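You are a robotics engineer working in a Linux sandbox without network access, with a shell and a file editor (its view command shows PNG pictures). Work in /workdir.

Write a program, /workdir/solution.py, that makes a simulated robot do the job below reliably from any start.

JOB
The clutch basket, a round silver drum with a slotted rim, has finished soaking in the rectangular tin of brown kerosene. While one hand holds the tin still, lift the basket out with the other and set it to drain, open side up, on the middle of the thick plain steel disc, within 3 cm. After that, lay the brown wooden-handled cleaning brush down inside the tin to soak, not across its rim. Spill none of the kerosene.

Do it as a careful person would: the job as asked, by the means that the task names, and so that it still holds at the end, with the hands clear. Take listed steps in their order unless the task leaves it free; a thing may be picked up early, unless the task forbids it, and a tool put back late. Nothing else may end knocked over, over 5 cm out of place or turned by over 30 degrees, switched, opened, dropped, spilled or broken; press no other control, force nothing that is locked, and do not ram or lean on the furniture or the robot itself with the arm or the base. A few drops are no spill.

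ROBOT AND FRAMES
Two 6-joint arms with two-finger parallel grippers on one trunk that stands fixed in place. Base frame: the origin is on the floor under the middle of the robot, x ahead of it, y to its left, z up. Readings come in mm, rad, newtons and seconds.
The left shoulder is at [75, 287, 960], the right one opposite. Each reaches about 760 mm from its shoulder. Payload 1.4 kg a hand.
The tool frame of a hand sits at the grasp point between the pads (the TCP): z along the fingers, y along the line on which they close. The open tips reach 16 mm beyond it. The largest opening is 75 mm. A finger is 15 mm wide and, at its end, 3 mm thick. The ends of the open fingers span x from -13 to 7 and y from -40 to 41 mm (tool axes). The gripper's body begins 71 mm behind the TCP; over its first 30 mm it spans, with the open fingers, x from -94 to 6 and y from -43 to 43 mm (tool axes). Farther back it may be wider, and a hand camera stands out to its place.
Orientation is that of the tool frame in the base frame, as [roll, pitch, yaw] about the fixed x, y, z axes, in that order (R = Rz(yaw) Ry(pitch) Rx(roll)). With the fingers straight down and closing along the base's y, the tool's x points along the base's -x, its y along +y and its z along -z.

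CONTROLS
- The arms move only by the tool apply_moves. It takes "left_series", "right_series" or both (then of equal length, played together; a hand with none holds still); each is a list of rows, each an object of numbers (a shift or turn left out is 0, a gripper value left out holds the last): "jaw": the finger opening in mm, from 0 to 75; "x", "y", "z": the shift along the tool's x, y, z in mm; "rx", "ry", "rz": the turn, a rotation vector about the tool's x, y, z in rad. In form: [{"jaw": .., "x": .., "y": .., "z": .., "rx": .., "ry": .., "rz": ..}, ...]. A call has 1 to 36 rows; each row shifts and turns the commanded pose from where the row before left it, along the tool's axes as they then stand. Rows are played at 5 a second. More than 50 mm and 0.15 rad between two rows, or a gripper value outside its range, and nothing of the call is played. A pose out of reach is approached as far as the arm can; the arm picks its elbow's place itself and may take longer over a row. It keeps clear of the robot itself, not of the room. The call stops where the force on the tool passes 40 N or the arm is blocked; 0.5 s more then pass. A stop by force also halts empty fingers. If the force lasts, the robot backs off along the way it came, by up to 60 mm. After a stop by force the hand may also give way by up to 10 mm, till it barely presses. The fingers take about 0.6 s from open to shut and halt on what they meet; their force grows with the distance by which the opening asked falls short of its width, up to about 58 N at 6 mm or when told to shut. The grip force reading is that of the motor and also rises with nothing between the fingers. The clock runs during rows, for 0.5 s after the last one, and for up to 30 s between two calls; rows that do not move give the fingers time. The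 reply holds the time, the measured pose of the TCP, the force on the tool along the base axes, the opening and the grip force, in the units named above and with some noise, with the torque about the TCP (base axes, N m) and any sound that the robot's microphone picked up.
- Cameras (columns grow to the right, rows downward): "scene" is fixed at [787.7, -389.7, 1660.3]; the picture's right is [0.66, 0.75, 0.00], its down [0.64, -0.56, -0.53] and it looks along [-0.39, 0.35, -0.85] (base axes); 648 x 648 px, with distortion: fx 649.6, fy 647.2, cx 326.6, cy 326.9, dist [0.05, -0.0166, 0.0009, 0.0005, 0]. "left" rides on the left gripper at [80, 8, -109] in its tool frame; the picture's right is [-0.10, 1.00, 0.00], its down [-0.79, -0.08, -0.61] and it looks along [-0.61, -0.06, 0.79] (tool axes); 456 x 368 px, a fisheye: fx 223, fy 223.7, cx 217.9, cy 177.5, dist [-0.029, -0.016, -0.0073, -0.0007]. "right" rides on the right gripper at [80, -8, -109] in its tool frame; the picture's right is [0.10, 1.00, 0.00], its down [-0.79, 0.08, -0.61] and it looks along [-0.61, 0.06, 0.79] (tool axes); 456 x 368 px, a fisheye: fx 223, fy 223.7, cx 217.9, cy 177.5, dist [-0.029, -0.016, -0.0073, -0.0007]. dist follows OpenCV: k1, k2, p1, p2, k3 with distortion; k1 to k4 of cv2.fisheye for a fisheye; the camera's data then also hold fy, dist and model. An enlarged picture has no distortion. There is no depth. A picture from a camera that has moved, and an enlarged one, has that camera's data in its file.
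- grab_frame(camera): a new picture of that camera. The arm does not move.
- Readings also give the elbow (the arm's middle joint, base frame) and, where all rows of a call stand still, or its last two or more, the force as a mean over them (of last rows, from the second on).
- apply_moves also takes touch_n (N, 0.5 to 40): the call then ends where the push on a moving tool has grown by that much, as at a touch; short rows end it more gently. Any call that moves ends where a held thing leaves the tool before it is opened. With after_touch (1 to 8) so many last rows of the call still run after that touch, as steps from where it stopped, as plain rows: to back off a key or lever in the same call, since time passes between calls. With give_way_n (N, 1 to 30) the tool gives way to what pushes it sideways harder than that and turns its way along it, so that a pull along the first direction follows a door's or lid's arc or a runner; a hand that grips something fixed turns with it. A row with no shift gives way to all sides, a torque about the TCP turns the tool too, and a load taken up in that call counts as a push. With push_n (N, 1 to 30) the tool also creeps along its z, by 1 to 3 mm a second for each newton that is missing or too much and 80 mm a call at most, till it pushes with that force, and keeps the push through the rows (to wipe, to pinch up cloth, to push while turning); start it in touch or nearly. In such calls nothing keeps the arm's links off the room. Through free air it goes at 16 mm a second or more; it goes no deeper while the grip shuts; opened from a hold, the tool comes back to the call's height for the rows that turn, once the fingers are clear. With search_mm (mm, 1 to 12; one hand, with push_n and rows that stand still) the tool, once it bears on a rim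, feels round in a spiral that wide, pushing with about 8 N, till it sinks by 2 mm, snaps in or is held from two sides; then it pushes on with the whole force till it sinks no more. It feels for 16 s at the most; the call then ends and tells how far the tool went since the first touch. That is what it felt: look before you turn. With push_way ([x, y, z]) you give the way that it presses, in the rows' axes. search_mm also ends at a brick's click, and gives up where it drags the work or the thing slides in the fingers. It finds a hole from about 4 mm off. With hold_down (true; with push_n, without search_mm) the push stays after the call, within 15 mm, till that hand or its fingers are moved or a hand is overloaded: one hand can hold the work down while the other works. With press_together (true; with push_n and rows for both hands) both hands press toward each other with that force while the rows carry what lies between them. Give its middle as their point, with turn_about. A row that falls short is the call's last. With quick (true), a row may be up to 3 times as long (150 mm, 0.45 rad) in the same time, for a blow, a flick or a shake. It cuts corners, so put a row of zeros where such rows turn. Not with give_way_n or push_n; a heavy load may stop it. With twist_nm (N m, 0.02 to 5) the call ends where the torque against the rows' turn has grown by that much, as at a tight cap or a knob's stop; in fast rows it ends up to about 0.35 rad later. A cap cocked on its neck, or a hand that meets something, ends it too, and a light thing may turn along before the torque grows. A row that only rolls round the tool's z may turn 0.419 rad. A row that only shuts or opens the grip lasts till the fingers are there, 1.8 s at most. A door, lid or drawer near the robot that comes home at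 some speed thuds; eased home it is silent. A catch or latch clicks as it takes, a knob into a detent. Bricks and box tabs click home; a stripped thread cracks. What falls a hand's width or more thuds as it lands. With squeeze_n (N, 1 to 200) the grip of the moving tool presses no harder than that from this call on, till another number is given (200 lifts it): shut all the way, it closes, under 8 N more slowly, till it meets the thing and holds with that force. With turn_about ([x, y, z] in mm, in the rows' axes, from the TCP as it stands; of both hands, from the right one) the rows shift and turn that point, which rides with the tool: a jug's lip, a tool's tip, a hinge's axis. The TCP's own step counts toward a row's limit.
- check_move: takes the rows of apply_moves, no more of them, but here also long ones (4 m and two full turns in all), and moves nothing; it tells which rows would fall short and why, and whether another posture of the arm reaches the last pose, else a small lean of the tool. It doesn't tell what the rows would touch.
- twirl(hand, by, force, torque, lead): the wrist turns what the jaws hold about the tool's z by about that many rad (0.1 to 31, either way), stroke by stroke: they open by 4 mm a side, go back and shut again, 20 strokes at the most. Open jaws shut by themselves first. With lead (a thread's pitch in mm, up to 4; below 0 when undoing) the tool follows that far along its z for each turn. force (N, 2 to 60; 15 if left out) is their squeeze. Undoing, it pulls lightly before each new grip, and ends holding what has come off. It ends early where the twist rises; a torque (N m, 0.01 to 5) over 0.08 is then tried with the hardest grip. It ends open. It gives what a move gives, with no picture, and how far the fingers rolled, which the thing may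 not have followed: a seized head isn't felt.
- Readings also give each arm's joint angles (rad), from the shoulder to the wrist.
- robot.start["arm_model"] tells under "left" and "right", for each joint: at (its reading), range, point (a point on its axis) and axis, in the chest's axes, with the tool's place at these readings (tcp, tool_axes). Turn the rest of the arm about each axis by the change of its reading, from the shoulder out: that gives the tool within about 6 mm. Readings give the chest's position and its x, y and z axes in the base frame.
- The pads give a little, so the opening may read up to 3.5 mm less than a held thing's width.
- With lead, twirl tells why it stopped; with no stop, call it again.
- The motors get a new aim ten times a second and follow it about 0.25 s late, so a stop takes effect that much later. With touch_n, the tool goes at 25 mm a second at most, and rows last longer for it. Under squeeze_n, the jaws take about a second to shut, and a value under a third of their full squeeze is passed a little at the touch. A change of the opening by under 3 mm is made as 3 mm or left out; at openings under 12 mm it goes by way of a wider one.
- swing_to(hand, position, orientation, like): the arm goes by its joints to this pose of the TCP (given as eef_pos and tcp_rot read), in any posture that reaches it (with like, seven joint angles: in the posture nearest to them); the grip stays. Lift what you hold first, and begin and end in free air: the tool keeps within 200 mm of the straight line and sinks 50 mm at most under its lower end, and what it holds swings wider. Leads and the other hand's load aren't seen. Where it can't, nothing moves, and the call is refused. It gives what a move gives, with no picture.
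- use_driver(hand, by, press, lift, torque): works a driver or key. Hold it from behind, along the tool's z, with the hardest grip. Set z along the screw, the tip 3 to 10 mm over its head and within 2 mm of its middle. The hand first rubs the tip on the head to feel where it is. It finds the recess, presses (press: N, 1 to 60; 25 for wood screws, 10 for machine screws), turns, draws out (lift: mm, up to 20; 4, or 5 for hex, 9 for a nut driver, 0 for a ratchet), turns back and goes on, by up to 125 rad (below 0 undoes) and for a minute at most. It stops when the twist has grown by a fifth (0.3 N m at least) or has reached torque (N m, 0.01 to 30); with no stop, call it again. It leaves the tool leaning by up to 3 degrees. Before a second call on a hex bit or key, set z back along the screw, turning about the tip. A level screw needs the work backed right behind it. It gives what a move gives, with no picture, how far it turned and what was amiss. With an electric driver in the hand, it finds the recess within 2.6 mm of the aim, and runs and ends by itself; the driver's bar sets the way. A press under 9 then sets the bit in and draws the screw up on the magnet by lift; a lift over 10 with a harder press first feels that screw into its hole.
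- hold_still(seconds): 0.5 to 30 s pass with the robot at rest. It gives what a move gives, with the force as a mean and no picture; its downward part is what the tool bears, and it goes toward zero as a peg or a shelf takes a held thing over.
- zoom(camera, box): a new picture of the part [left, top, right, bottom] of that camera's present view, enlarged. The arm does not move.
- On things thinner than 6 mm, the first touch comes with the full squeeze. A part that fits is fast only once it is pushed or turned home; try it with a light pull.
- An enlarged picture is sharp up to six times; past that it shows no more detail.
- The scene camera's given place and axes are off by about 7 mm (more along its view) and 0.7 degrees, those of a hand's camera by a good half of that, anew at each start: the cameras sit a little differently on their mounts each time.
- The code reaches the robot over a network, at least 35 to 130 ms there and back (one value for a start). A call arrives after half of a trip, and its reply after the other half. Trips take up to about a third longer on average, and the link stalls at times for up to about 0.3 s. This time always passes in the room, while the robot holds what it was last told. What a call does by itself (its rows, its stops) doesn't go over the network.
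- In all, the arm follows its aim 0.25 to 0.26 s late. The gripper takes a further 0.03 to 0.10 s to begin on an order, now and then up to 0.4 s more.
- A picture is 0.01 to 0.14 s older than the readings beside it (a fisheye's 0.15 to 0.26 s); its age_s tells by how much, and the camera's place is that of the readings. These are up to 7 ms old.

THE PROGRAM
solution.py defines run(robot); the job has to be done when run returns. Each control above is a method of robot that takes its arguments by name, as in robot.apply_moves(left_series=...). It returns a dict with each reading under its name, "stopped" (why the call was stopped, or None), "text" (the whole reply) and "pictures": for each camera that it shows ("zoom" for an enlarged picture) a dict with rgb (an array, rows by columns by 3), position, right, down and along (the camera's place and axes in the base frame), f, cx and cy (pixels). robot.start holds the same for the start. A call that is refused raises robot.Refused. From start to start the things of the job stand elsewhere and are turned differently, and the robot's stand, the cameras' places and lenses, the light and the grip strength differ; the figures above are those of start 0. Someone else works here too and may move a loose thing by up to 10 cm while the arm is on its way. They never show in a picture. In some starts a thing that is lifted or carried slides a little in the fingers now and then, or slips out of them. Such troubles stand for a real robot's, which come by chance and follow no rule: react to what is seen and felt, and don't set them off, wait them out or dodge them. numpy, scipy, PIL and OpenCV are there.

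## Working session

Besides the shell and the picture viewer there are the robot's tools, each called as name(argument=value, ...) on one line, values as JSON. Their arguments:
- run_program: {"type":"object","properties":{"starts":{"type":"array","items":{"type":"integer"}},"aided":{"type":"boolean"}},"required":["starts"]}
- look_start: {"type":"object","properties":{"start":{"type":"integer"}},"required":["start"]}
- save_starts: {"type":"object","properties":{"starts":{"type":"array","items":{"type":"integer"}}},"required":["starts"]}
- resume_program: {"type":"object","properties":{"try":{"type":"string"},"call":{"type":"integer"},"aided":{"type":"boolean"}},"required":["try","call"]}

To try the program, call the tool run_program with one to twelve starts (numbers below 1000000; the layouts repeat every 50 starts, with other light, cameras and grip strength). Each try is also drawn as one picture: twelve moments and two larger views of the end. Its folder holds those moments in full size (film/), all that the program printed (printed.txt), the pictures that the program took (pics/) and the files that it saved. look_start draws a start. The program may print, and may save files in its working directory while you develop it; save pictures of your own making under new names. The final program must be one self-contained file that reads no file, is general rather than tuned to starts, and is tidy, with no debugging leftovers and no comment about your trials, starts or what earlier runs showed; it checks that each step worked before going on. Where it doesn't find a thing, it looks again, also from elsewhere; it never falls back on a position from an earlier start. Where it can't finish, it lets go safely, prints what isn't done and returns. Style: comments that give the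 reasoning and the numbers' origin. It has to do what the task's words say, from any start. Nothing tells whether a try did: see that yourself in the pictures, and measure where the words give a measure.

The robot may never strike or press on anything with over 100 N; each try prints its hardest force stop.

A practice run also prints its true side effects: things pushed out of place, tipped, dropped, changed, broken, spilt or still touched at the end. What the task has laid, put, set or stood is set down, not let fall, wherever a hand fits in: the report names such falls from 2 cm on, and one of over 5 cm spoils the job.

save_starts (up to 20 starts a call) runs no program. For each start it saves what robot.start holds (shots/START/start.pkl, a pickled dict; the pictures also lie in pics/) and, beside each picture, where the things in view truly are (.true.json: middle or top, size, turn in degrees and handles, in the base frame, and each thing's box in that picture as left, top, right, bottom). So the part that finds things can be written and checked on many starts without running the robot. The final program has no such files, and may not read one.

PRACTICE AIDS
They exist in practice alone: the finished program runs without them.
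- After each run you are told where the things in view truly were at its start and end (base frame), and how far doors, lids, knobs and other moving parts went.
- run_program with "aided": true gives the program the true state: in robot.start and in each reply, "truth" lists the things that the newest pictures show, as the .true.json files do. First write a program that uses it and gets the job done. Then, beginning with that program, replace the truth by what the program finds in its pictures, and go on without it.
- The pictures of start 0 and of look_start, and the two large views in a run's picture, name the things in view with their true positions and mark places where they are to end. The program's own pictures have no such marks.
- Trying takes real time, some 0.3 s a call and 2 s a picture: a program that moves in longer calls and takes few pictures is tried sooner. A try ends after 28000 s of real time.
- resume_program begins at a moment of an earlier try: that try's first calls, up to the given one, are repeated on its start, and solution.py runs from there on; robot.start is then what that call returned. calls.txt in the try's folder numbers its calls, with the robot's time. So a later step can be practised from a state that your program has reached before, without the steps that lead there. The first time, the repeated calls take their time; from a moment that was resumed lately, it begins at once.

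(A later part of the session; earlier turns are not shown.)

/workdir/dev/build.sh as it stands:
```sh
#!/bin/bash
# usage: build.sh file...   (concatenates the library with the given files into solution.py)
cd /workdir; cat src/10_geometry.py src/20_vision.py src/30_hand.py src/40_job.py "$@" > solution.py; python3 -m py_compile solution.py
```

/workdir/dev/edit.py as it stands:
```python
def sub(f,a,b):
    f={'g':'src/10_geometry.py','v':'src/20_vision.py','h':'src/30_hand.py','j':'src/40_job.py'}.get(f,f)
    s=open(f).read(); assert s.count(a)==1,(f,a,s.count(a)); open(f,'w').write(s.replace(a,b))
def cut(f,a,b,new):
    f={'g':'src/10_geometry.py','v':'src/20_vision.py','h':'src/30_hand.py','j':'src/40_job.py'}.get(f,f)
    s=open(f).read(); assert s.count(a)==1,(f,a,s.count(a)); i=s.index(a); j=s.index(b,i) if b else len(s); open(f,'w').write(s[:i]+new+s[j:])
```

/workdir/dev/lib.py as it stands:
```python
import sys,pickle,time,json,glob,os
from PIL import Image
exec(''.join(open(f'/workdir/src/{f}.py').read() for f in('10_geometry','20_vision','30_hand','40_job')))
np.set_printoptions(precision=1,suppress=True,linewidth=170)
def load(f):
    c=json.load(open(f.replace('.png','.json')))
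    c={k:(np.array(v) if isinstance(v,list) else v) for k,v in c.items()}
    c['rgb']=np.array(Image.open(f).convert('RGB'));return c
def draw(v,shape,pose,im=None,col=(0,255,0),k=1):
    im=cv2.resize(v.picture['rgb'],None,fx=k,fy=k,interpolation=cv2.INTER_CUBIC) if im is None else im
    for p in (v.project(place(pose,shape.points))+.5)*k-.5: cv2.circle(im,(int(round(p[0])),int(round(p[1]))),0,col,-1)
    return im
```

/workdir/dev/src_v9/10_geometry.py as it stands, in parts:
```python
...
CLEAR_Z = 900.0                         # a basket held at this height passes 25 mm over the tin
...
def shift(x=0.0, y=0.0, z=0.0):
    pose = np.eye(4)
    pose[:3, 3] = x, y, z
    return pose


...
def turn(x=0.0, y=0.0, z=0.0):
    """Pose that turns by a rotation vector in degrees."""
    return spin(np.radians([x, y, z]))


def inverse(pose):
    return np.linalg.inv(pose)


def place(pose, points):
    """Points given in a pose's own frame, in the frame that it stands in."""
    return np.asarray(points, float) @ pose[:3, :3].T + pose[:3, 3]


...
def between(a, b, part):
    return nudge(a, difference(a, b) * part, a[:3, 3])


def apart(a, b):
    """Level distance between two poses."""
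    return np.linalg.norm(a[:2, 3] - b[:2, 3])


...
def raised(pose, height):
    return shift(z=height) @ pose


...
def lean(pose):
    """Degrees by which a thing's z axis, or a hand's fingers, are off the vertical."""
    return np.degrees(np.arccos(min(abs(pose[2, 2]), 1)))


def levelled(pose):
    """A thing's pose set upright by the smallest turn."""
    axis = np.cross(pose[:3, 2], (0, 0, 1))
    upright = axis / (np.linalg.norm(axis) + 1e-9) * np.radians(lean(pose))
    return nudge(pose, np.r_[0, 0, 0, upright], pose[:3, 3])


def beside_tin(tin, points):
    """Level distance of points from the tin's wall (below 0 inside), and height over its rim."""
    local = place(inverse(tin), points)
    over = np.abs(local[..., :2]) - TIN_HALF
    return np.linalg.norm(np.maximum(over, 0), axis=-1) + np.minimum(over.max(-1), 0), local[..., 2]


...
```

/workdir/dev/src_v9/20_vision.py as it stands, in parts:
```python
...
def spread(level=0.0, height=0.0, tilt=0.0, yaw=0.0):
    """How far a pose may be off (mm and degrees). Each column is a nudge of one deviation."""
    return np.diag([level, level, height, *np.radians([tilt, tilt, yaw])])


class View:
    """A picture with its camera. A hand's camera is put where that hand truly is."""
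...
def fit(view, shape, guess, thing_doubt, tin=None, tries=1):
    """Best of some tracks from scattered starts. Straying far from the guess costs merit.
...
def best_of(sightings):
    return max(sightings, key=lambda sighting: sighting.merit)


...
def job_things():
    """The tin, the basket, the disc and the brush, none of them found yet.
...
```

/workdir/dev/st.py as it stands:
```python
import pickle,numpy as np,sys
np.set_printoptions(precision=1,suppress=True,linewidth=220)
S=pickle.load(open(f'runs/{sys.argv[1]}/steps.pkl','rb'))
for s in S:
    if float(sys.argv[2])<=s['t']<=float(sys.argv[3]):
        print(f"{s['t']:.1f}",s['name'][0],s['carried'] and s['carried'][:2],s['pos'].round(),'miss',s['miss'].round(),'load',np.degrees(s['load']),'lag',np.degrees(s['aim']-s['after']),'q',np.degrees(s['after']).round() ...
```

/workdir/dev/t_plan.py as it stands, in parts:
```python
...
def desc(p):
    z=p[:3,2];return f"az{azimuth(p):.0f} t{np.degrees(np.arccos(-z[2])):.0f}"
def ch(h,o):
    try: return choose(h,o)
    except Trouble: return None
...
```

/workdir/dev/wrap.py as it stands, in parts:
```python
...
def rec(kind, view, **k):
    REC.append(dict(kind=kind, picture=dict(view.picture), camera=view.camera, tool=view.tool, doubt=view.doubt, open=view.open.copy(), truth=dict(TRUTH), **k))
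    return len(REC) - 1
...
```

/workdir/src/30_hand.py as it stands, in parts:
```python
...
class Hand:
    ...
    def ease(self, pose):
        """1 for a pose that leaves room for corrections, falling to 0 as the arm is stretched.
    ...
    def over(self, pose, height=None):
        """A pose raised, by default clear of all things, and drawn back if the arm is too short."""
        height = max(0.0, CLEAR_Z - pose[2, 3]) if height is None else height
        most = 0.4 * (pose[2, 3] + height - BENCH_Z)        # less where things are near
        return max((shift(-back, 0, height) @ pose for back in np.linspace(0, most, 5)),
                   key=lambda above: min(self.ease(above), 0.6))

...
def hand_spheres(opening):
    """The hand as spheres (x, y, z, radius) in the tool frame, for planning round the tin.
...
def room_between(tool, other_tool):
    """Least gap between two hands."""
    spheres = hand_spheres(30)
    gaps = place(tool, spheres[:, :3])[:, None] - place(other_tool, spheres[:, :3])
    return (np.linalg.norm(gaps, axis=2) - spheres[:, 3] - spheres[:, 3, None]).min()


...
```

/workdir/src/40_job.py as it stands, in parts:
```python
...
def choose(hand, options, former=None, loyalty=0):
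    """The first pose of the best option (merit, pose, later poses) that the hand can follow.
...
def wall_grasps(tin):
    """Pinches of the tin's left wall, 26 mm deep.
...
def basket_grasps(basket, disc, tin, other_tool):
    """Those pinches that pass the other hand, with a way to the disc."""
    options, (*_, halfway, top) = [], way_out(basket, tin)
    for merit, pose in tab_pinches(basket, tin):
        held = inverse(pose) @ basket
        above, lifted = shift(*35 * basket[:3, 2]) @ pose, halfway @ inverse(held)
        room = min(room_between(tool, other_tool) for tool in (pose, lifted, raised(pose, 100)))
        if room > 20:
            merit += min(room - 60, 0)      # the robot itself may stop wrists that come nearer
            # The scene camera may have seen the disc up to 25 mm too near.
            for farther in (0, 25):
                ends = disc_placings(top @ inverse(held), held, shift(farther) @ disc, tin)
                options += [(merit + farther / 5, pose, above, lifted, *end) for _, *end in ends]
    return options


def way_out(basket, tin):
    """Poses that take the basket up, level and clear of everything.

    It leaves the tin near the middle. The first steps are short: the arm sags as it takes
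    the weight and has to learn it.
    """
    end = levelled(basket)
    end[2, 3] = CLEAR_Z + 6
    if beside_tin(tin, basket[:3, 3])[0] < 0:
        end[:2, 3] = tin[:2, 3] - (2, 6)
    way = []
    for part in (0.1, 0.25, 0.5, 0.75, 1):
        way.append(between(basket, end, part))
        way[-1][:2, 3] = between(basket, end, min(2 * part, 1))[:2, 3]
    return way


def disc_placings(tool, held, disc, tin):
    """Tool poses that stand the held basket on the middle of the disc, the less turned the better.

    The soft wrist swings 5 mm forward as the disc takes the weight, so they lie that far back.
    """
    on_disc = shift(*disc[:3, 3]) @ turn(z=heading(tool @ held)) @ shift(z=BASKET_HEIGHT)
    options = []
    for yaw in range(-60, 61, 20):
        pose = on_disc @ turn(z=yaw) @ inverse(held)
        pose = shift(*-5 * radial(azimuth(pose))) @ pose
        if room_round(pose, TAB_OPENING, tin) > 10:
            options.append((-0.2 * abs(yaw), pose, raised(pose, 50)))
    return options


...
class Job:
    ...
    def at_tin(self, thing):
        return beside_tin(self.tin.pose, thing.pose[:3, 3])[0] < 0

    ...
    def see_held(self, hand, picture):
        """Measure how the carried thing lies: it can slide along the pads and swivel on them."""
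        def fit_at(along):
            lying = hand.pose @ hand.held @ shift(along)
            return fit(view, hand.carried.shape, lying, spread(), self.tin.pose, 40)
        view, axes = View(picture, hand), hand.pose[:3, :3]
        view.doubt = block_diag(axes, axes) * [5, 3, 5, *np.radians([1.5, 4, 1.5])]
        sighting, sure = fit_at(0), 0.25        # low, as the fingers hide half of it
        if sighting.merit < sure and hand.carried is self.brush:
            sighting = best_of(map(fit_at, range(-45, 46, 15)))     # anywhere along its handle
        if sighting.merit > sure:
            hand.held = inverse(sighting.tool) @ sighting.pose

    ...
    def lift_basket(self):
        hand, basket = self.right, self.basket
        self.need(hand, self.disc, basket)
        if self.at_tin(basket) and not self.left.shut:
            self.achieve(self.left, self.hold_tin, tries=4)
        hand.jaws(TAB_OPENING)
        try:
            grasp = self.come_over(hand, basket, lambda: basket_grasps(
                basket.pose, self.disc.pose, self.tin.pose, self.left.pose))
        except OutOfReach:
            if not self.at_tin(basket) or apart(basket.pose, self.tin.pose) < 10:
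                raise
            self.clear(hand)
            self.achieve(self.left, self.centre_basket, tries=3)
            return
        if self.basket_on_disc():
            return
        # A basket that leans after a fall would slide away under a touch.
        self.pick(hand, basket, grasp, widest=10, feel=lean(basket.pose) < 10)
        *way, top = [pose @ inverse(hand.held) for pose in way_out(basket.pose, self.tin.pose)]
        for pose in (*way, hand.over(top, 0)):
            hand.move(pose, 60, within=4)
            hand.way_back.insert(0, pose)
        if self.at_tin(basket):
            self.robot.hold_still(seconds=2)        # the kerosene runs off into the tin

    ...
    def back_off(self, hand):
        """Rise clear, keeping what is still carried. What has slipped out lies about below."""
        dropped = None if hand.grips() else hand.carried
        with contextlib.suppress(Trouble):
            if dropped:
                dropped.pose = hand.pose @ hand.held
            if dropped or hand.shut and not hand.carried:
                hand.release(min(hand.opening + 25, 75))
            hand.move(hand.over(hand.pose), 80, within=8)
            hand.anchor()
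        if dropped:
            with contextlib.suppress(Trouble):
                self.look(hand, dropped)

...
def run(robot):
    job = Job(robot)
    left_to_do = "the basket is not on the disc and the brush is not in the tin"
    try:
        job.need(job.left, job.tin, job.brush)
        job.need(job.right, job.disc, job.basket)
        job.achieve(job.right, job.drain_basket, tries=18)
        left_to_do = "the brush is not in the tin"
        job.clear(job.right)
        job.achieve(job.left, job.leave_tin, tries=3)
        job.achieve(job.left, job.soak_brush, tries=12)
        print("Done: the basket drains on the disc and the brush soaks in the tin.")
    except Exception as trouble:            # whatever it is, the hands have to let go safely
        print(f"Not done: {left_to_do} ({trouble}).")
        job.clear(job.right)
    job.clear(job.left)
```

```bash
cd /workdir && awk '$1>215' runs/038_start213/log.txt | grep -v lowered | cut -c1-190 | head -110
```

```text
216.2 #27 spot basket right m0.72 [ 624.2 -259.8  829. ] y-22 p-0 r0 hand [ 0.   0.1  0.2  0.5 -0.2 -0.1] T[617.0, -257.0, 808.0] y-82.0 s0
216.2 #28 spot disc right m0.00 [ 631.7 -272.3  786. ] y-2 p-0 r0 hand [0. 0. 0. 0. 0. 0.] T[615.0, -253.0, 773.0] y103.0 s0
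221.6 left release [516.1 177.3 822.7] az2 t37
224.5 left anchor [ 0.  -0.3  0.   0.   0.   0. ] [-0.9  0.1 -8.4  0.2  0.9 -0.1]
224.5 #29 spot tin left m0.80 [566.1  74.4 835. ] y-0 p-0 r0 hand [ 0.1 -0.1 -1.1 -0.1 -0.1 -0.1] T[560.0, 69.0, 797.0] y-90.0 s0
226.4 left plan [561.3 469.5 776.3] az72 t40
230.6 #30 spot brush left m0.54 [544.2 471.9 772.5] y-103 p-1 r0 hand [-0.1 -0.1  1.1 -0.3  0.1 -0.1] T[543.0, 459.0, 767.0] y-102.0 s1
233.6 #31 spot brush left m0.57 [543.6 472.1 772.5] y-103 p-1 r0 hand [ 0.  -0.   1.2 -0.3 -0.  -0. ] T[543.0, 459.0, 767.0] y-102.0 s1
237.7 #32 spot brush left m0.56 [543.7 471.3 772.5] y-103 p-1 r0 hand [-0.   0.1  0.8 -0.7  0.1  0. ] T[543.0, 459.0, 767.0] y-102.0 s1
248.8 left touch 4.3 [ 3.4  0.2  4.3  0.1 -0.8 -0.1]
251.4 left grip 20.0
253.4   ! play the left hand stopped short: stopped in row 6 (left hand): the held thing left the tool; the commanded pose is now the measured one
253.4   ! move the left hand stopped short: stopped in row 6 (left hand): the held thing left the tool; the commanded pose is now the measured one
255.7 left release [547.9 490.3 859.6] az77 t40
258.9 left anchor [0. 0. 0. 0. 0. 0.] [ 0.7  0.2 -1.2 -0.   0.  -0. ]
258.9 #33 spot brush left m0.57 [545.3 476.7 772.5] y-106 p-1 r0 hand [-0.1 -0.2  1.6 -0.   0.  -0.1] T[545.0, 464.0, 767.0] y-105.0 s1
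260.7 left plan [550.8 496.  776.3] az74 t40
263.0 #34 spot brush left m0.59 [547.6 477.7 772.5] y-106 p-1 r0 hand [-0.1 -0.1  1.4 -0.2  0.1 -0. ] T[545.0, 464.0, 767.0] y-105.0 s1
267.2 #35 spot brush left m0.55 [546.2 479.3 772.5] y-106 p-1 r0 hand [ 0.1 -0.1 -0.8 -0.4  0.1 -0. ] T[545.0, 464.0, 767.0] y-105.0 s1
272.3   ! lower something is in the way of the left hand
274.7 left MISS [561.1 500.9 900. ] az75 t42 [ 0.1 -1.1 -6.8 -0.2  0.8 -0.1] [-0.  -0.5 -0.4  0.1 -0.   0.1]
275.6 left anchor [0. 0. 0. 0. 0. 0.] [-0.5 -0.7 -5.9 -0.2  0.5  0. ]
276.6 left plan [551.6 498.6 777.1] az-76 t21
285.3 #36 spot brush left m0.79 [545.7 462.3 772.5] y-104 p-1 r0 hand [ 0.   1.1 -3.2  1.2  0.4  0.1] T[545.0, 464.0, 767.0] y-105.0 s1
289.5 #37 spot brush left m0.81 [545.8 465.  772.5] y-104 p-1 r0 hand [-0.  -0.2 -1.4  0.4  0.3 -0. ] T[545.0, 464.0, 767.0] y-105.0 s1
296.8 #38 spot brush left m0.74 [547.5 465.2 772.5] y-104 p-1 r0 hand [-0.1 -0.  -0.4  0.5  0.   0. ] T[545.0, 464.0, 767.0] y-105.0 s1
305.7 left touch -0.3 [ 1.   0.4 -0.3 -0.  -0.2  0.1]
309.0 left grip 20.2
311.7 #39 held brush m0.56 [497.  465.9 889.4] y-74 p-0 r-2 slid [-3.4  2.2  2.1  0.5  0.4  0.5] open 20.2 T[494.0, 463.0, 883.0] y-74.0 s1
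311.7 left plan [527.8 125.6 858.5] az-56 t11
314.0   ! play the left hand stopped short: stopped in row 7 (left hand): the held thing left the tool; the commanded pose is now the measured one
314.0   ! move the left hand stopped short: stopped in row 7 (left hand): the held thing left the tool; the commanded pose is now the measured one
316.2 left release [501.7 347.1 903.2] az-68 t17
318.2 left anchor [ 0.   0.  -0.4  0.   0.   0. ] [-2.1  0.1 -5.7 -0.1  0.8  0. ]
318.2 #40 spot brush left m0.12 [499.8 331.8 772.5] y-66 p-1 r0 hand [ 0.4 -0.   0.2 -0.  -0.2 -0.1] T[484.0, 515.0, 767.0] y-86.0 s1
320.7 #41 spot brush left m0.25 [488.8 408.8 779.9] y96 p-1 r-1 hand [-0.1  2.8 -5.1  3.2  1.  -0.6] T[484.0, 515.0, 767.0] y-86.0 s1
325.9 #42 spot brush left m0.56 [475.  475.6 774.5] y-87 p-3 r11 hand [ 1.9 -8.1 -0.2 -8.9  1.5 -3.4] T[484.0, 515.0, 767.0] y-86.0 s1
333.7 left plan [472.5 505.7 777.9] az-71 t33
336.5 #43 spot brush left m0.61 [482.  492.4 772.5] y-89 p-1 r0 hand [ 0.  -0.1  0.1  0.2  0.2 -0.3] T[484.0, 515.0, 767.0] y-86.0 s1
339.1 #44 spot brush left m0.58 [479.7 492.1 772.5] y-89 p-1 r0 hand [ 0.1  0.  -2.5  0.4  0.   0.1] T[484.0, 515.0, 767.0] y-86.0 s1
343.1 #45 spot brush left m0.65 [484.5 499.7 772.5] y-89 p-1 r0 hand [-0.3 -0.4  5.5 -0.3  0.2 -0. ] T[484.0, 515.0, 767.0] y-86.0 s1
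350.4 left touch 5.8 [ 1.7  0.6  5.8  0.2 -0.3  0.1]
353.2 left grip 20.2
356.7 #46 held brush m0.49 [489.2 507.7 893.8] y-74 p-3 r-1 slid [-4.6  6.6  3.1 -2.2 -0.4 -0.1] open 20.2 T[486.0, 514.0, 886.0] y-71.0 s3
356.7 left plan [524.9 129.3 862.8] az-55 t14
362.4 #47 held brush m0.52 [532.  114.2 910.7] y-56 p9 r-0 slid [-2.1  2.3  6.7 -1.5 -0.8 -1. ] open 20.2 T[530.0, 121.0, 902.0] y-49.0 s7
362.4 #48 spot tin left m0.31 [550.   56.9 835. ] y-5 p-0 r0 hand [-0.1  0.  -3.1  0.7 -0.  -0.1] T[560.0, 69.0, 797.0] y-90.0 s0
362.4 #49 spot tin left m0.56 [552.7  56.9 835. ] y-7 p-0 r0 hand [-6.7 -0.   1.4  2.4 -9.6 -0.5] T[560.0, 69.0, 797.0] y-90.0 s0
370.3 #50 held brush m0.49 [493.1 171.2 949.5] y-57 p7 r-0 slid [ 0.3 -0.4  0.9 -1.1 -0.7 -0.2] open 20.2 T[490.0, 177.0, 940.0] y-49.0 s8
370.3 #51 spot tin left m0.42 [564.1  68.2 835. ] y-2 p-0 r0 hand [ 0.7  4.6  3.4  4.  -9.   3.7] T[560.0, 69.0, 797.0] y-90.0 s0
370.3 #52 spot tin left m0.43 [565.4  70.5 835. ] y-2 p-0 r0 hand [ 0.2  5.9  3.6  4.1 -9.   4.5] T[560.0, 69.0, 797.0] y-90.0 s0
379.6 #53 held brush m0.53 [513.4 246.7 948.2] y-56 p7 r-0 slid [ 0.9 -1.7 -0.8 -0.5 -0.4  0.3] open 20.2 T[510.0, 254.0, 940.0] y-49.0 s9
379.6 #54 spot tin left m0.49 [560.4  71.1 835. ] y0 p-0 r0 hand [ 4.9  3.3 -6.2  4.2 -5.9  3.1] T[560.0, 69.0, 797.0] y-90.0 s0
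379.6 #55 spot tin left m0.49 [539.2  78.5 835. ] y-3 p-0 r0 hand [ -3.4  10.  -12.2   3.4  -5.9  -0.4] T[560.0, 69.0, 797.0] y-90.0 s0
403.9   ! lower something is in the way of the left hand
408.0 left anchor [ 0.  -0.4  0.   0.   0.   0.1] [ 0.8  0.6 -8.   0.3  0.7 -0.2]
408.0 left plan [519.7 125.  857.3] az-54 t10
410.4 #56 held brush m0.39 [530.1 109.1 910.9] y-54 p12 r0 slid [-0.5  2.3  6.8  2.1  1.5  0.5] open 20.0 T[520.0, 112.0, 899.0] y-51.0 s20
410.4 #57 spot tin left m0.46 [565.4  63.8 835. ] y-2 p-0 r0 hand [-0.2  0.2  1.3 -0.5 -0.2  0. ] T[560.0, 69.0, 797.0] y-90.0 s0
410.4 #58 spot tin left m0.64 [565.6  64.9 835. ] y-2 p-0 r0 hand [-4.6  1.8  4.2 -0.1 -3.9  0.2] T[560.0, 69.0, 797.0] y-90.0 s0
427.2   ! lower something is in the way of the left hand
431.5 left anchor [ 0.1 -0.6  0.2  0.   0.   0.2] [ 1.5  1.1 -7.4  0.2  0.7 -0.2]
431.5 left plan [527.6 118.4 849.7] az-57 t13
435.8 #59 held brush m0.40 [525.3  98.4 902.1] y-56 p12 r0 slid [ 3.  -3.7  0.6  1.9  0.9  1.2] open 19.8 T[515.0, 102.0, 884.0] y-55.0 s21
435.8 #60 spot tin left m0.62 [566.2  65.9 835. ] y-2 p-0 r0 hand [-0.  -0.1 -0.6  0.2  0.2 -0.1] T[560.0, 69.0, 797.0] y-90.0 s0
449.0   ! lower something is in the way of the left hand
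453.3 left anchor [ 0.1 -0.4  0.   0.   0.   0.1] [-0.1  2.3 -8.9  0.5  1.  -0.1]
453.3 left plan [525.  122.8 848.4] az-58 t15
455.6 #61 held brush m0.37 [532.  108.6 902.4] y-57 p7 r-0 slid [-3.2  5.6  1.  -2.5 -1.3 -0.1] open 19.8 T[525.0, 107.0, 884.0] y-56.0 s18
455.6 #62 spot tin left m0.62 [567.1  65.4 835. ] y-2 p-0 r0 hand [-0.1  0.   1.2  0.1 -0.4  0. ] T[560.0, 69.0, 797.0] y-90.0 s0
464.0 left anchor [ 0.1 -0.2  0.   0.   0.   0. ] [ 0.5  1.9 -7.7  0.3  0.7 -0.1]
464.0   ! move the left hand does not reach that far
464.0 left plan [529.5 117.1 848.2] az-58 t12
465.3 #63 held brush m0.37 [525.4  96.9 901.9] y-57 p12 r0 slid [ 3.3 -4.5 -2.   1.6  0.7  0.4] open 19.8 T[515.0, 100.0, 884.0] y-56.0 s20
465.3 #64 spot tin left m0.62 [566.9  65.9 835. ] y-2 p-0 r0 hand [ 0.  -0.  -0.2 -0.1 -0.  -0. ] T[560.0, 69.0, 797.0] y-90.0 s0
477.1   ! lower something is in the way of the left hand
481.4 left anchor [ 0.  0.  0. -0.  0.  0.] [-0.9  1.9  2.3  0.1  0.1  0. ]
481.4 left plan [525.8 121.9 849.6] az-58 t14
483.7 #65 held brush m0.42 [520.5 104.  899.1] y-57 p12 r0 slid [-0.3  0.8 -2.3  1.3  0.7 -0. ] open 19.8 T[511.0, 107.0, 884.0] y-56.0 s17
483.7 #66 spot tin left m0.60 [565.2  64.9 835. ] y-2 p-0 r0 hand [ 0.1  0.1 -1.7 -0.1  0.5  0. ] T[559.0, 69.0, 797.0] y-89.0 s0
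501.3 left release [536.8 102.  801.7] az-58 t16
504.6 #67 spot tin left m0.64 [566.2  64.2 835. ] y-2 p-0 r0 hand [-0.1  0.1 -2.5  0.5  0.6  0.1] T[559.0, 69.0, 797.0] y-89.0 s0
504.6 #68 spot brush left m0.63 [545.2  86.5 788.3] y-58 p-7 r0 hand [ 0.1 -0.1 -1.3 -0.1  0.   0.1] T[539.0, 88.0, 781.0] y-55.0 s7
510.1 cpu 141
```

```bash
cd /workdir && awk '$2>52 && $2<66' runs/038_start7/calls.txt | tr '\n' ';'; echo; awk '$2>50 && $2<75' runs/031_start121/calls.txt | tr '\n' ';'; echo; python3 dev/st.py 031_start121 52 72 | cut -c1-75
cat > dev/exp12.py <<'E'


def run(robot):
    r = robot.start
    def go(d, n, rot=(0, 0, 0)):
        R = Rotation.from_euler('xyz', r['right_tcp_rot']).as_matrix()
        d = R.T @ np.array(d, float) / n; w = R.T @ np.radians(rot) / n
        return robot.apply_moves(right_series=[dict(x=d[0], y=d[1], z=d[2], rx=w[0], ry=w[1], rz=w[2])] * n + [dict(x=0.)])
    for d, n, rot in (((DX, DY, 24), 3, (RX, 0, 0)), ((8, 4, 8), 2, (0, 0, 0)), ((0, 0, 25), 3, (0, 0, 0)), ((0, 0, 25), 3, (0, 0, 0)), ((0, 0, 0), 10, (0, 0, 0))):
        r = go(d, n, rot)
        if r['stopped']: break
    print(r['t'], bool(r['stopped']), r['right_eef_pos'], r['right_opening'])
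    robot.hold_still(seconds=2)
DX, DY, RX = -1, -4, 0
E
dev/build.sh dev/exp12.py
```

```text
31 52.9 s apply_moves;32 54.1 s apply_moves;33 55.1 s apply_moves;34 56.1 s apply_moves;35 57.1 s apply_moves;36 58.3 s apply_moves;37 59.4 s apply_moves;38 60.8 s apply_moves;39 62.0 s apply_moves;40 63.5 s apply_moves;41 64.5 s apply_moves;42 65.8 s apply_moves;
28 51.0 s apply_moves;29 52.2 s apply_moves;30 53.2 s apply_moves;31 54.2 s apply_moves;32 55.6 s apply_moves;33 56.9 s apply_moves;34 58.0 s apply_moves;35 59.0 s apply_moves;36 60.0 s apply_moves;37 61.1 s apply_moves;38 62.3 s apply_moves;39 63.3 s apply_moves;40 64.3 s apply_moves;41 65.8 s apply_moves;42 67.0 s apply_moves;43 68.4 s apply_moves;44 70.3 s apply_moves;45 71.3 s apply_moves;46 72.5 s apply_moves;47 73.5 s apply_moves;48 74.4 s swing_to;49 74.5 s grab_frame;
52.2 r None [504. -45. 797.] miss [ 1.  0. -1.  0. -0. -0.] load [ 0.   0.4
53.2 r None [504. -45. 793.] miss [ 0.  0.  3.  0. -0.  0.] load [ 0.   0.4
54.2 r None [504. -45. 789.] miss [ 1.  0.  7.  0. -0.  0.] load [ 0.   0.4
55.6 r None [504. -45. 797.] miss [ 1.  0. -0.  0. -0. -0.] load [ 0.   0.4
58.0 r ba [504. -46. 806.] miss [-1. -1. -8. -0.  1.  0.] load [ 0.   0.4  
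59.0 r ba [504. -46. 806.] miss [-2. -1. -8. -0.  1. -0.] load [ 0.  -0.7  
60.0 r ba [504. -46. 806.] miss [-6. -4. -6. -1.  1.  0.] load [ 0.  -1.7  
61.1 r ba [504. -46. 806.] miss [-6. -4. -6. -1.  1.  0.] load [ 0.  -1.9 -
62.3 r ba [503. -48. 821.] miss [-7. -6. -4. -2.  2.  0.] load [ 0.  -2.2 -
63.3 r ba [503. -48. 821.] miss [-4. -2. -2. -1.  1.  0.] load [-0.  -2.6 -
64.3 r ba [503. -48. 821.] miss [-0. -1.  1. -0.  0.  0.] load [-0.  -2.8 -
65.8 r ba [502. -51. 846.] miss [-6. -6. -8. -1.  1. -0.] load [-0.  -2.8 -
67.0 r ba [502. -51. 846.] miss [-2. -1.  0. -0.  0.  0.] load [-0.  -3.2 -
68.4 r ba [502. -51. 871.] miss [ 1.  0.  3. -0. -0. -0.] load [-0.  -3.2 -
71.3 r None [523. -36. 943.] miss [ 0.  1. -2.  0. -0.  0.] load [ 0.   0.4
```

resume_program(try="runs/038_start7", call=37)

```text
start 7: the program ran to its end; ended at 67 s after 4 calls; force stops 0; side effects: spilled 202 ml or g; wash tin is still touched; basket was dropped, not set down; something was spilt; clutch basket was let fall 6 cm into its place; picture: runs/039_start7/film.png
truly, at the start (base frame, mm): clutch basket middle [510.0, 20.0, 785.0], turned -90.0 degrees; kerosene wash tin middle [510.0, 20.0, 797.0], turned -90.0 degrees; steel anvil disc middle [484.0, -268.0, 773.0], turned 126.0 degrees; cleaning brush middle [453.0, 388.0, 767.0], turned -71.0 degrees
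truly, at the end (base frame, mm): clutch basket middle [507.0, -12.0, 785.0], turned -94.0 degrees; kerosene wash tin middle [511.0, 16.0, 797.0], turned -90.0 degrees; steel anvil disc middle [484.0, -268.0, 773.0], turned 126.0 degrees; cleaning brush middle [453.0, 388.0, 767.0], turned -71.0 degrees; gear shift shaft middle [689.0, -143.0, 766.0], turned -90.0 degrees; crankshaft middle [932.0, -24.0, 883.0], turned -90.0 degrees; flywheel rotor middle [932.0, -24.0, 786.0], turned -90.0 degrees
63.9 True [506.6, -41.0, 894.7] 0.0
```

```bash
cd /workdir && sed -i 's/^DX, DY, RX = .*/DX, DY, RX = -1, 12, 0/' dev/exp12.py && dev/build.sh dev/exp12.py
```

```text
(no output)
```

resume_program(try="runs/038_start7", call=37)

```text
start 7: the program ran to its end; ended at 65 s after 3 calls; force stops 0; side effects: wash tin is still touched; basket was dropped, not set down; clutch basket was let fall 5 cm into its place; picture: runs/040_start7/film.png
truly, at the start (base frame, mm): clutch basket middle [510.0, 20.0, 785.0], turned -90.0 degrees; kerosene wash tin middle [510.0, 20.0, 797.0], turned -90.0 degrees; steel anvil disc middle [484.0, -268.0, 773.0], turned 126.0 degrees; cleaning brush middle [453.0, 388.0, 767.0], turned -71.0 degrees
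truly, at the end (base frame, mm): clutch basket middle [510.0, 7.0, 785.0], turned -97.0 degrees; kerosene wash tin middle [510.0, 19.0, 797.0], turned -90.0 degrees; steel anvil disc middle [484.0, -268.0, 773.0], turned 126.0 degrees; cleaning brush middle [453.0, 388.0, 767.0], turned -71.0 degrees; gear shift shaft middle [689.0, -143.0, 766.0], turned -90.0 degrees; crankshaft middle [932.0, -24.0, 883.0], turned -90.0 degrees; flywheel rotor middle [932.0, -24.0, 786.0], turned -90.0 degrees; connecting rod middle [941.0, -61.0, 851.0], turned to 0.0 degrees (shut 0.0, open 360.0); cylinder head middle [917.0, 143.0, 806.0], turned -93.0 degrees
truly, parts that move: connecting rod turns from 0 (shut) to 360 (open) degrees: 0 at the start, 0 to 0 on the way, 0 at the end
62.8 True [507.7, -26.2, 872.5] 0.0
```

resume_program(try="runs/031_start121", call=40)

```text
start 121: the program ran to its end; ended at 71 s after 4 calls; force stops 0; side effects: wash tin is still touched; basket was dropped, not set down; clutch basket was let fall 6 cm into its place; picture: runs/041_start121/film.png
truly, at the start (base frame, mm): clutch basket middle [510.0, 20.0, 785.0], turned -90.0 degrees; kerosene wash tin middle [510.0, 20.0, 797.0], turned -90.0 degrees; steel anvil disc middle [379.0, -242.0, 773.0], turned 27.0 degrees; cleaning brush middle [378.0, 260.0, 767.0], turned -98.0 degrees
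truly, at the end (base frame, mm): clutch basket middle [507.0, -4.0, 785.0], turned -96.0 degrees; kerosene wash tin middle [510.0, 20.0, 797.0], turned -90.0 degrees; steel anvil disc middle [379.0, -242.0, 773.0], turned 27.0 degrees; cleaning brush middle [378.0, 260.0, 767.0], turned -98.0 degrees; gear shift shaft middle [689.0, -143.0, 766.0], turned -90.0 degrees; crankshaft middle [932.0, -24.0, 883.0], turned -90.0 degrees; flywheel rotor middle [932.0, -24.0, 786.0], turned -90.0 degrees
68.7 True [510.9, -30.7, 893.9] 0.0
```

```bash
cd /workdir && cat > dev/x.py <<'E'
from t_plan import *
def dense(opening=3):
    s=hand_spheres(opening); P=[s]
    f=s[s[:,2]>-70]
    for a in f:
        for b in f:
            if a[1]*b[1]>0: P.append([(a+b)/2])
    P.append([(x,y,-71,0) for x in np.linspace(-94,6,11) for y in (-43,43)])
    return np.concatenate(P)
S=dense()
def gap(basket,w):
    p=place(inverse(basket)@w,S[:,:3]); r=np.hypot(p[:,0],p[:,1])
    g=np.minimum(np.hypot(np.maximum(r-63,0),np.maximum(np.maximum(p[:,2],-43-p[:,2]),0)),np.hypot(np.maximum(r-67,0),np.maximum(np.maximum(p[:,2]+28,-43-p[:,2]),0)))
    return (g-S[:,3]).min()
for x,y in itertools.product((510,560,610),(-30,20,70)):
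    tin=shift(x,y,835);disc=shift(x+50,y-274,786);w=choose(L,wall_grasps(tin));out=[]
    basket=raised(tin,-28)
    g=ch(R,basket_grasps(basket,disc,tin,w)); held=inverse(g)@basket
    for c in (-6,6,12):
        way=way_out(basket,tin)
        for k,p in zip((.2,.5,1,1,1),way): p[1,3]=y+c*k
        tools=[p@inverse(held) for p in way]; top=R.over(tools[-1],0); back=apart(top,tools[-1]); tools[-1]=top
        out.append(f"c{c} back{back:.0f} gap"+'/'.join(f'{gap(t@held,w):.0f}' for t in tools[2:])+' arms'+'/'.join(f'{room_between(t,w):.0f}' for t in tools[2:])+f' e{R.ease(tools[-2]):.2f}')
    print(x,y,desc(g),' | '.join(out))
E
python3 dev/x.py
```

```text
510 -30 az-15 t26 c-6 back0 gap39/35/21 arms71/74/75 e1.00 | c6 back0 gap28/24/13 arms59/62/63 e1.00 | c12 back0 gap23/18/10 arms53/56/57 e1.00
510 20 az-15 t26 c-6 back0 gap39/35/21 arms71/74/75 e1.00 | c6 back0 gap28/24/13 arms59/62/63 e1.00 | c12 back0 gap23/18/10 arms53/56/57 e1.00
510 70 az-15 t26 c-6 back0 gap39/35/21 arms71/74/75 e0.99 | c6 back14 gap28/24/6 arms59/62/66 e0.72 | c12 back14 gap23/18/3 arms53/56/60 e0.55
560 -30 az-15 t26 c-6 back0 gap39/35/21 arms71/74/75 e1.00 | c6 back0 gap28/24/13 arms59/62/63 e1.00 | c12 back0 gap23/18/10 arms53/56/57 e1.00
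560 20 az-15 t29 c-6 back0 gap39/35/21 arms70/74/74 e0.99 | c6 back14 gap28/24/6 arms59/63/66 e0.76 | c12 back14 gap23/18/3 arms53/57/60 e0.63
560 70 az-15 t41 c-6 back0 gap39/35/21 arms66/67/74 e1.00 | c6 back0 gap28/24/13 arms54/56/63 e0.91 | c12 back14 gap23/18/3 arms48/50/56 e0.76
610 -30 az-15 t38 c-6 back0 gap39/35/21 arms67/69/74 e1.00 | c6 back0 gap28/24/13 arms55/58/63 e1.00 | c12 back0 gap23/18/10 arms49/52/57 e1.00
610 20 az-15 t44 c-6 back0 gap39/35/21 arms66/66/72 e1.00 | c6 back0 gap28/24/13 arms54/54/61 e1.00 | c12 back0 gap23/18/10 arms48/48/55 e0.90
610 70 az-15 t47 c-6 back14 gap39/35/15 arms65/64/70 e0.47 | c6 back28 gap28/24/2 arms53/53/60 e0.00 | c12 back41 gap23/18/0 arms47/47/56 e0.00
```

```bash
cd /workdir && sed -i 's/^DX, DY, RX = .*/DX, DY, RX = -1, 7, 0/' dev/exp12.py && dev/build.sh dev/exp12.py; grep -h hold_still runs/038_start{21,31,57,11}/calls.txt
```

```text
46 71.8 s hold_still
48 80.7 s hold_still
38 62.5 s hold_still
45 73.8 s hold_still
```

resume_program(try="runs/031_start121", call=40)

```text
start 121: the program ran to its end; ended at 72 s after 5 calls; force stops 0; side effects: wash tin is still touched; basket was dropped, not set down; clutch basket was let fall 6 cm into its place; picture: runs/042_start121/film.png
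truly, at the start (base frame, mm): clutch basket middle [510.0, 20.0, 785.0], turned -90.0 degrees; kerosene wash tin middle [510.0, 20.0, 797.0], turned -90.0 degrees; steel anvil disc middle [379.0, -242.0, 773.0], turned 27.0 degrees; cleaning brush middle [378.0, 260.0, 767.0], turned -98.0 degrees
truly, at the end (base frame, mm): clutch basket middle [504.0, -10.0, 785.0], turned -98.0 degrees; kerosene wash tin middle [510.0, 19.0, 797.0], turned -90.0 degrees; steel anvil disc middle [379.0, -242.0, 773.0], turned 27.0 degrees; cleaning brush middle [378.0, 260.0, 767.0], turned -98.0 degrees; gear shift shaft middle [689.0, -143.0, 766.0], turned -90.0 degrees; crankshaft middle [932.0, -24.0, 883.0], turned -90.0 degrees; lower bearing ring middle [932.0, -24.0, 816.0], turned to 0.0 degrees (shut 0.0, open 360.0); flywheel rotor middle [932.0, -24.0, 786.0], turned -90.0 degrees
truly, parts that move: lower bearing ring turns from 0 (shut) to 360 (open) degrees: 0 at the start, 0 to 0 on the way, 0 at the end
69.1 True [513.8, -33.8, 903.1] 0.0
```

resume_program(try="runs/038_start7", call=37)

```text
start 7: the program ran to its end; ended at 66 s after 4 calls; force stops 0; side effects: wash tin is still touched; clutch basket was let fall 3 cm into its place; picture: runs/043_start7/film.png
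truly, at the start (base frame, mm): clutch basket middle [510.0, 20.0, 785.0], turned -90.0 degrees; kerosene wash tin middle [510.0, 20.0, 797.0], turned -90.0 degrees; steel anvil disc middle [484.0, -268.0, 773.0], turned 126.0 degrees; cleaning brush middle [453.0, 388.0, 767.0], turned -71.0 degrees
truly, at the end (base frame, mm): clutch basket middle [504.0, -6.0, 785.0], turned -93.0 degrees; kerosene wash tin middle [510.0, 19.0, 797.0], turned -90.0 degrees; steel anvil disc middle [484.0, -268.0, 773.0], turned 126.0 degrees; cleaning brush middle [453.0, 388.0, 767.0], turned -71.0 degrees; gear shift shaft middle [689.0, -143.0, 766.0], turned -90.0 degrees; crankshaft middle [932.0, -24.0, 883.0], turned -90.0 degrees; connecting rod middle [941.0, -61.0, 851.0], turned to 0.0 degrees (shut 0.0, open 360.0); flywheel rotor middle [932.0, -24.0, 786.0], turned -90.0 degrees; cylinder head middle [917.0, 143.0, 806.0], turned -93.0 degrees
truly, parts that move: connecting rod turns from 0 (shut) to 360 (open) degrees: 0 at the start, 0 to 0 on the way, 0 at the end
63.8 True [509.1, -31.7, 896.2] 0.0
```

```bash
cd /workdir && cat > /tmp/e.py <<'E'
from edit import *
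cut('j','def way_out(basket, tin):','def disc_placings','''def way_out(basket, tin, aside):
    """Poses that take the basket up, level and clear of everything.

    In the tin it rises so far left of the middle, but ends a little to the right of it, 18 mm
    from the other gripper's body. The first steps are short: the arm sags as it takes the
    weight and has to learn it.
    """
    end = levelled(basket)
    end[2, 3] = CLEAR_Z + 6
    way = [between(basket, end, part) for part in (0.1, 0.25, 0.5, 0.75, 1)]
    if beside_tin(tin, basket[:3, 3])[0] < 0:
        for pose, part, y in zip(way, (0.2, 0.5, 1, 1, 1), 4 * [aside] + [min(aside, -2)]):
            pose[:2, 3] += part * (tin[:2, 3] + (-2, y) - basket[:2, 3])
    return way


''')
sub('j','= [], way_out(basket, tin)','= [], way_out(basket, tin, -6)')
sub('j','''        *way, top = [pose @ inverse(hand.held) for pose in way_out(basket.pose, self.tin.pose)]
''','''        # Held by one side, it would swing 30 mm toward the hand if it fell, and a blow on the
        # wall slops the kerosene over. So it keeps as far left as reach and room allow.
        for aside in (6, 0, -6):
            *way, top = [pose @ inverse(hand.held)
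                         for pose in way_out(basket.pose, self.tin.pose, aside)]
            if hand.ease(way[-1]) > 0.6 and room_between(way[2], self.left.pose) > 57:
                break
''')
sub('j','''                dropped.pose = hand.pose @ hand.held
''','''                dropped.pose = hand.pose @ hand.held
                if self.at_tin(dropped) and dropped.pose[2, 3] > self.tin.pose[2, 3]:
                    print(f"The {dropped.name} fell over the tin: kerosene may have been spilt.")
''')
sub('j','job.soak_brush, tries=12','job.soak_brush, tries=18')
E
PYTHONPATH=dev python3 /tmp/e.py; cat dev/full.py | head -30; cat > dev/x.py <<'E'
from lib import *
R=pickle.load(open('runs/038_start213/rec.pkl','rb'))
brush=job_things()[3]
for n in (47,50,56,59,61,63,65):
    r=R[n]; v=View(r['picture']); v.camera,v.tool,v.doubt,v.open=r['camera'],r['tool'],r['doubt'],r['open']
    out=[]
    for sw in (-8,0,6,12):
        tool=r['tool']; g=tool@turn(y=0)@inverse(tool)@r['pose']
        piv=(inverse(r['pose'])@tool)[:3,3]; g=r['pose']@shift(*piv)@turn(y=sw)@shift(*-piv)
        s=fit(v,brush.shape,g,spread(),r['tin'],40); now=tool@inverse(s.tool)@s.pose
        out.append(f"{sw}: m{s.merit:.2f} p{-np.degrees(np.arcsin(now[2,0])):.0f} {now[:3,3]}")
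    print(n,'T',r['truth']['brush'].get('tilt'),' | '.join(out))
E
python3 dev/x.py
```

```text
# whole recorded views, upright, with the hidden part darkened and the recorded fit in green
from t_rec import *
ims=[]
for a in sys.argv[1:]:
    run,n=a.split(':');r=pickle.load(open(f'runs/{run}/rec.pkl','rb'))[int(n)];v=mkview(r)
    th={t.name:t for t in job_things()}[r['name']];b=Sighting(*r['result']);p=v.tool@inverse(b.tool)@b.pose;k=1.5
    im=np.clip(255*(v.picture['rgb']/255.)**.7,0,255)
    im[v.open==0]*=(1,.6,.6)
    im=cv2.resize(im.astype(np.uint8),None,fx=k,fy=k,interpolation=cv2.INTER_CUBIC)
    for q in (v.project(place(p,th.shape.points))+.5)*k-.5: cv2.circle(im,tuple(map(int,q.round())),0,(0,255,0),-1)
    if im.shape[0]<600: im=im[::-1,::-1]
    ims.append(im[:552,:684] if im.shape[0]<600 else im[250:802,150:834])
while len(ims)%2: ims.append(ims[0]*0)
Image.fromarray(np.vstack([np.hstack(ims[i:i+2]) for i in range(0,len(ims),2)])).save('dev/a.png')
47 T 7 -8: m0.51 p6 [533.  112.4 911.1] | 0: m0.52 p9 [532.  114.2 910.7] | 6: m0.48 p13 [532.2 114.9 906.5] | 12: m0.43 p18 [530.7 118.  900.6]
50 T 8 -8: m0.46 p2 [495.  169.9 953.6] | 0: m0.49 p7 [493.1 171.2 949.5] | 6: m0.47 p13 [491.6 174.2 946. ] | 12: m0.46 p16 [490.5 175.5 944. ]
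56 T 20 -8: m0.29 p3 [529.7 110.  904.1] | 0: m0.39 p12 [530.1 109.1 910.9] | 6: m0.42 p18 [532.8 106.1 906.6] | 12: m0.46 p23 [530.  107.7 901.2]
59 T 21 -8: m0.32 p5 [523.8 100.8 906.9] | 0: m0.40 p12 [525.3  98.4 902.1] | 6: m0.42 p18 [523.6 101.2 896.6] | 12: m0.45 p22 [521.9 102.2 892.5]
61 T 18 -8: m0.34 p4 [536.1 102.7 906.3] | 0: m0.37 p7 [532.  108.6 902.4] | 6: m0.40 p17 [533.3 106.7 893.8] | 12: m0.44 p17 [532.5 107.5 893.5]
63 T 20 -8: m0.34 p4 [523.6  99.1 908. ] | 0: m0.37 p12 [525.4  96.9 901.9] | 6: m0.40 p16 [524.7  98.5 899.3] | 12: m0.45 p20 [522.6 100.6 895.1]
65 T 17 -8: m0.34 p4 [521.6 102.3 905.9] | 0: m0.42 p12 [520.5 104.  899.1] | 6: m0.42 p14 [519.8 104.5 897.5] | 12: m0.42 p19 [517.4 107.9 893.8]
```

```bash
cd /workdir && cat > dev/t_held.py <<'E'
from lib import *
from multiprocessing import Pool
cv2.setNumThreads(1)
brush=job_things()[3]
def one(d):
    R=pickle.load(open(d+'/rec.pkl','rb')); out=[]
    for n,r in enumerate(R):
        if r['kind']!='held' or r['name']!='brush' or 'brush' not in r['truth']: continue
        v=View(r['picture']); v.camera,v.tool,v.doubt,v.open=r['camera'],r['tool'],r['doubt'],r['open']; tool=r['tool']
        piv=(inverse(r['pose'])@tool)[:3,3]; row=[d[5:],n,r['truth']['brush'].get('tilt') or 0]
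        def go(sw,tries):
            s=fit(v,brush.shape,r['pose']@shift(*piv)@turn(y=sw)@shift(*-piv),spread(),r['tin'],tries); now=tool@inverse(s.tool)@s.pose
            return s.merit,lean(now)
        row+=[go(0,40),go(-9,20),go(9,20)]
        axes=tool[:3,:3]; v.doubt=block_diag(axes,axes)*[5,3,5,*np.radians([1.5,8,1.5])]
        row+=[go(0,40)]; out.append(row)
    return out
if __name__=='__main__':
    ds=[d for k in ('029','030','031','038') for d in sorted(glob.glob(f'runs/{k}_*')) if os.path.exists(d+'/rec.pkl')]
    rows=sum(Pool(2).map(one,ds),[]); pickle.dump(rows,open('/tmp/held.pkl','wb')); print(len(rows))
E
OMP_NUM_THREADS=1 OPENBLAS_NUM_THREADS=1 timeout 560 python3 dev/t_held.py; cat > dev/x.py <<'E'
import pickle,numpy as np
rows=pickle.load(open('/tmp/held.pkl','rb')); T=np.array([r[2] for r in rows],float); F=np.array([r[3:] for r in rows])
def rep(name,p):
    e=np.abs(p-T); print(name,'mean %.2f'%e.mean(),'>3:',(e>3).sum(),'>5:',(e>5).sum(),[(rows[i][0],rows[i][1],T[i],round(p[i])) for i in np.where(e>5)[0]][:8])
rep('now',F[:,0,1]); rep('wide',F[:,3,1])
for h in (0,.015,.03):
    k=(F[:,:3,0]-[0,h,h]).argmax(1); rep(f'multi{h}',F[np.arange(len(k)),k,1])
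E
python3 dev/x.py
```

```text
86
now mean 1.32 >3: 9 >5: 5 [('038_start213', 56, np.float64(20.0), 12), ('038_start213', 59, np.float64(21.0), 12), ('038_start213', 61, np.float64(18.0), 7), ('038_start213', 63, np.float64(20.0), 12), ('038_start213', 65, np.float64(17.0), 12)]
wide mean 1.28 >3: 10 >5: 2 [('038_start213', 61, np.float64(18.0), 13), ('038_start213', 65, np.float64(17.0), 12)]
multi0 mean 1.19 >3: 9 >5: 3 [('030_start133', 21, np.float64(0.0), 7), ('038_start213', 46, np.float64(3.0), 8), ('038_start213', 65, np.float64(17.0), 12)]
multi0.015 mean 1.03 >3: 6 >5: 3 [('030_start133', 21, np.float64(0.0), 7), ('038_start213', 46, np.float64(3.0), 8), ('038_start213', 65, np.float64(17.0), 12)]
multi0.03 mean 0.90 >3: 4 >5: 1 [('038_start213', 65, np.float64(17.0), 12)]
```

```bash
cd /workdir && cat > /tmp/e.py <<'E'
from edit import *
cut('j','        def fit_at(along):','        if sighting.merit > sure:\n            hand.held','''        def fit_at(along, swivel=0):
            lying = hand.pose @ turn(y=swivel) @ hand.held @ shift(along)
            return fit(view, hand.carried.shape, lying, spread(), self.tin.pose, 40)
        view, axes = View(picture, hand), hand.pose[:3, :3]
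        view.doubt = block_diag(axes, axes) * [5, 3, 5, *np.radians([1.5, 4, 1.5])]
        sighting, sure = fit_at(0), 0.25        # low, as the fingers hide half of it
        if hand.carried is self.brush:
            # A swivel is mostly along the line of sight: a wide one has to be tried out.
            swivelled = best_of(fit_at(0, swivel) for swivel in (-9, 9))
            if swivelled.merit > sighting.merit + 0.03:
                sighting = swivelled
            if sighting.merit < sure:
                sighting = best_of(map(fit_at, range(-45, 46, 15)))     # anywhere along its handle
''')
E
PYTHONPATH=dev python3 /tmp/e.py; awk 'length>100' src/*.py; sed -n '/def see_held/,/def survey/p' src/40_job.py; dev/build.sh dev/wrap.py
```

```text
    def see_held(self, hand, picture):
        """Measure how the carried thing lies: it can slide along the pads and swivel on them."""
        def fit_at(along, swivel=0):
            lying = hand.pose @ turn(y=swivel) @ hand.held @ shift(along)
            return fit(view, hand.carried.shape, lying, spread(), self.tin.pose, 40)
        view, axes = View(picture, hand), hand.pose[:3, :3]
        view.doubt = block_diag(axes, axes) * [5, 3, 5, *np.radians([1.5, 4, 1.5])]
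        sighting, sure = fit_at(0), 0.25        # low, as the fingers hide half of it
        if hand.carried is self.brush:
            # A swivel is mostly along the line of sight: a wide one has to be tried out.
            swivelled = best_of(fit_at(0, swivel) for swivel in (-9, 9))
            if swivelled.merit > sighting.merit + 0.03:
                sighting = swivelled
            if sighting.merit < sure:
                sighting = best_of(map(fit_at, range(-45, 46, 15)))     # anywhere along its handle
        if sighting.merit > sure:
            hand.held = inverse(sighting.tool) @ sighting.pose

    def survey(self, hand):
```

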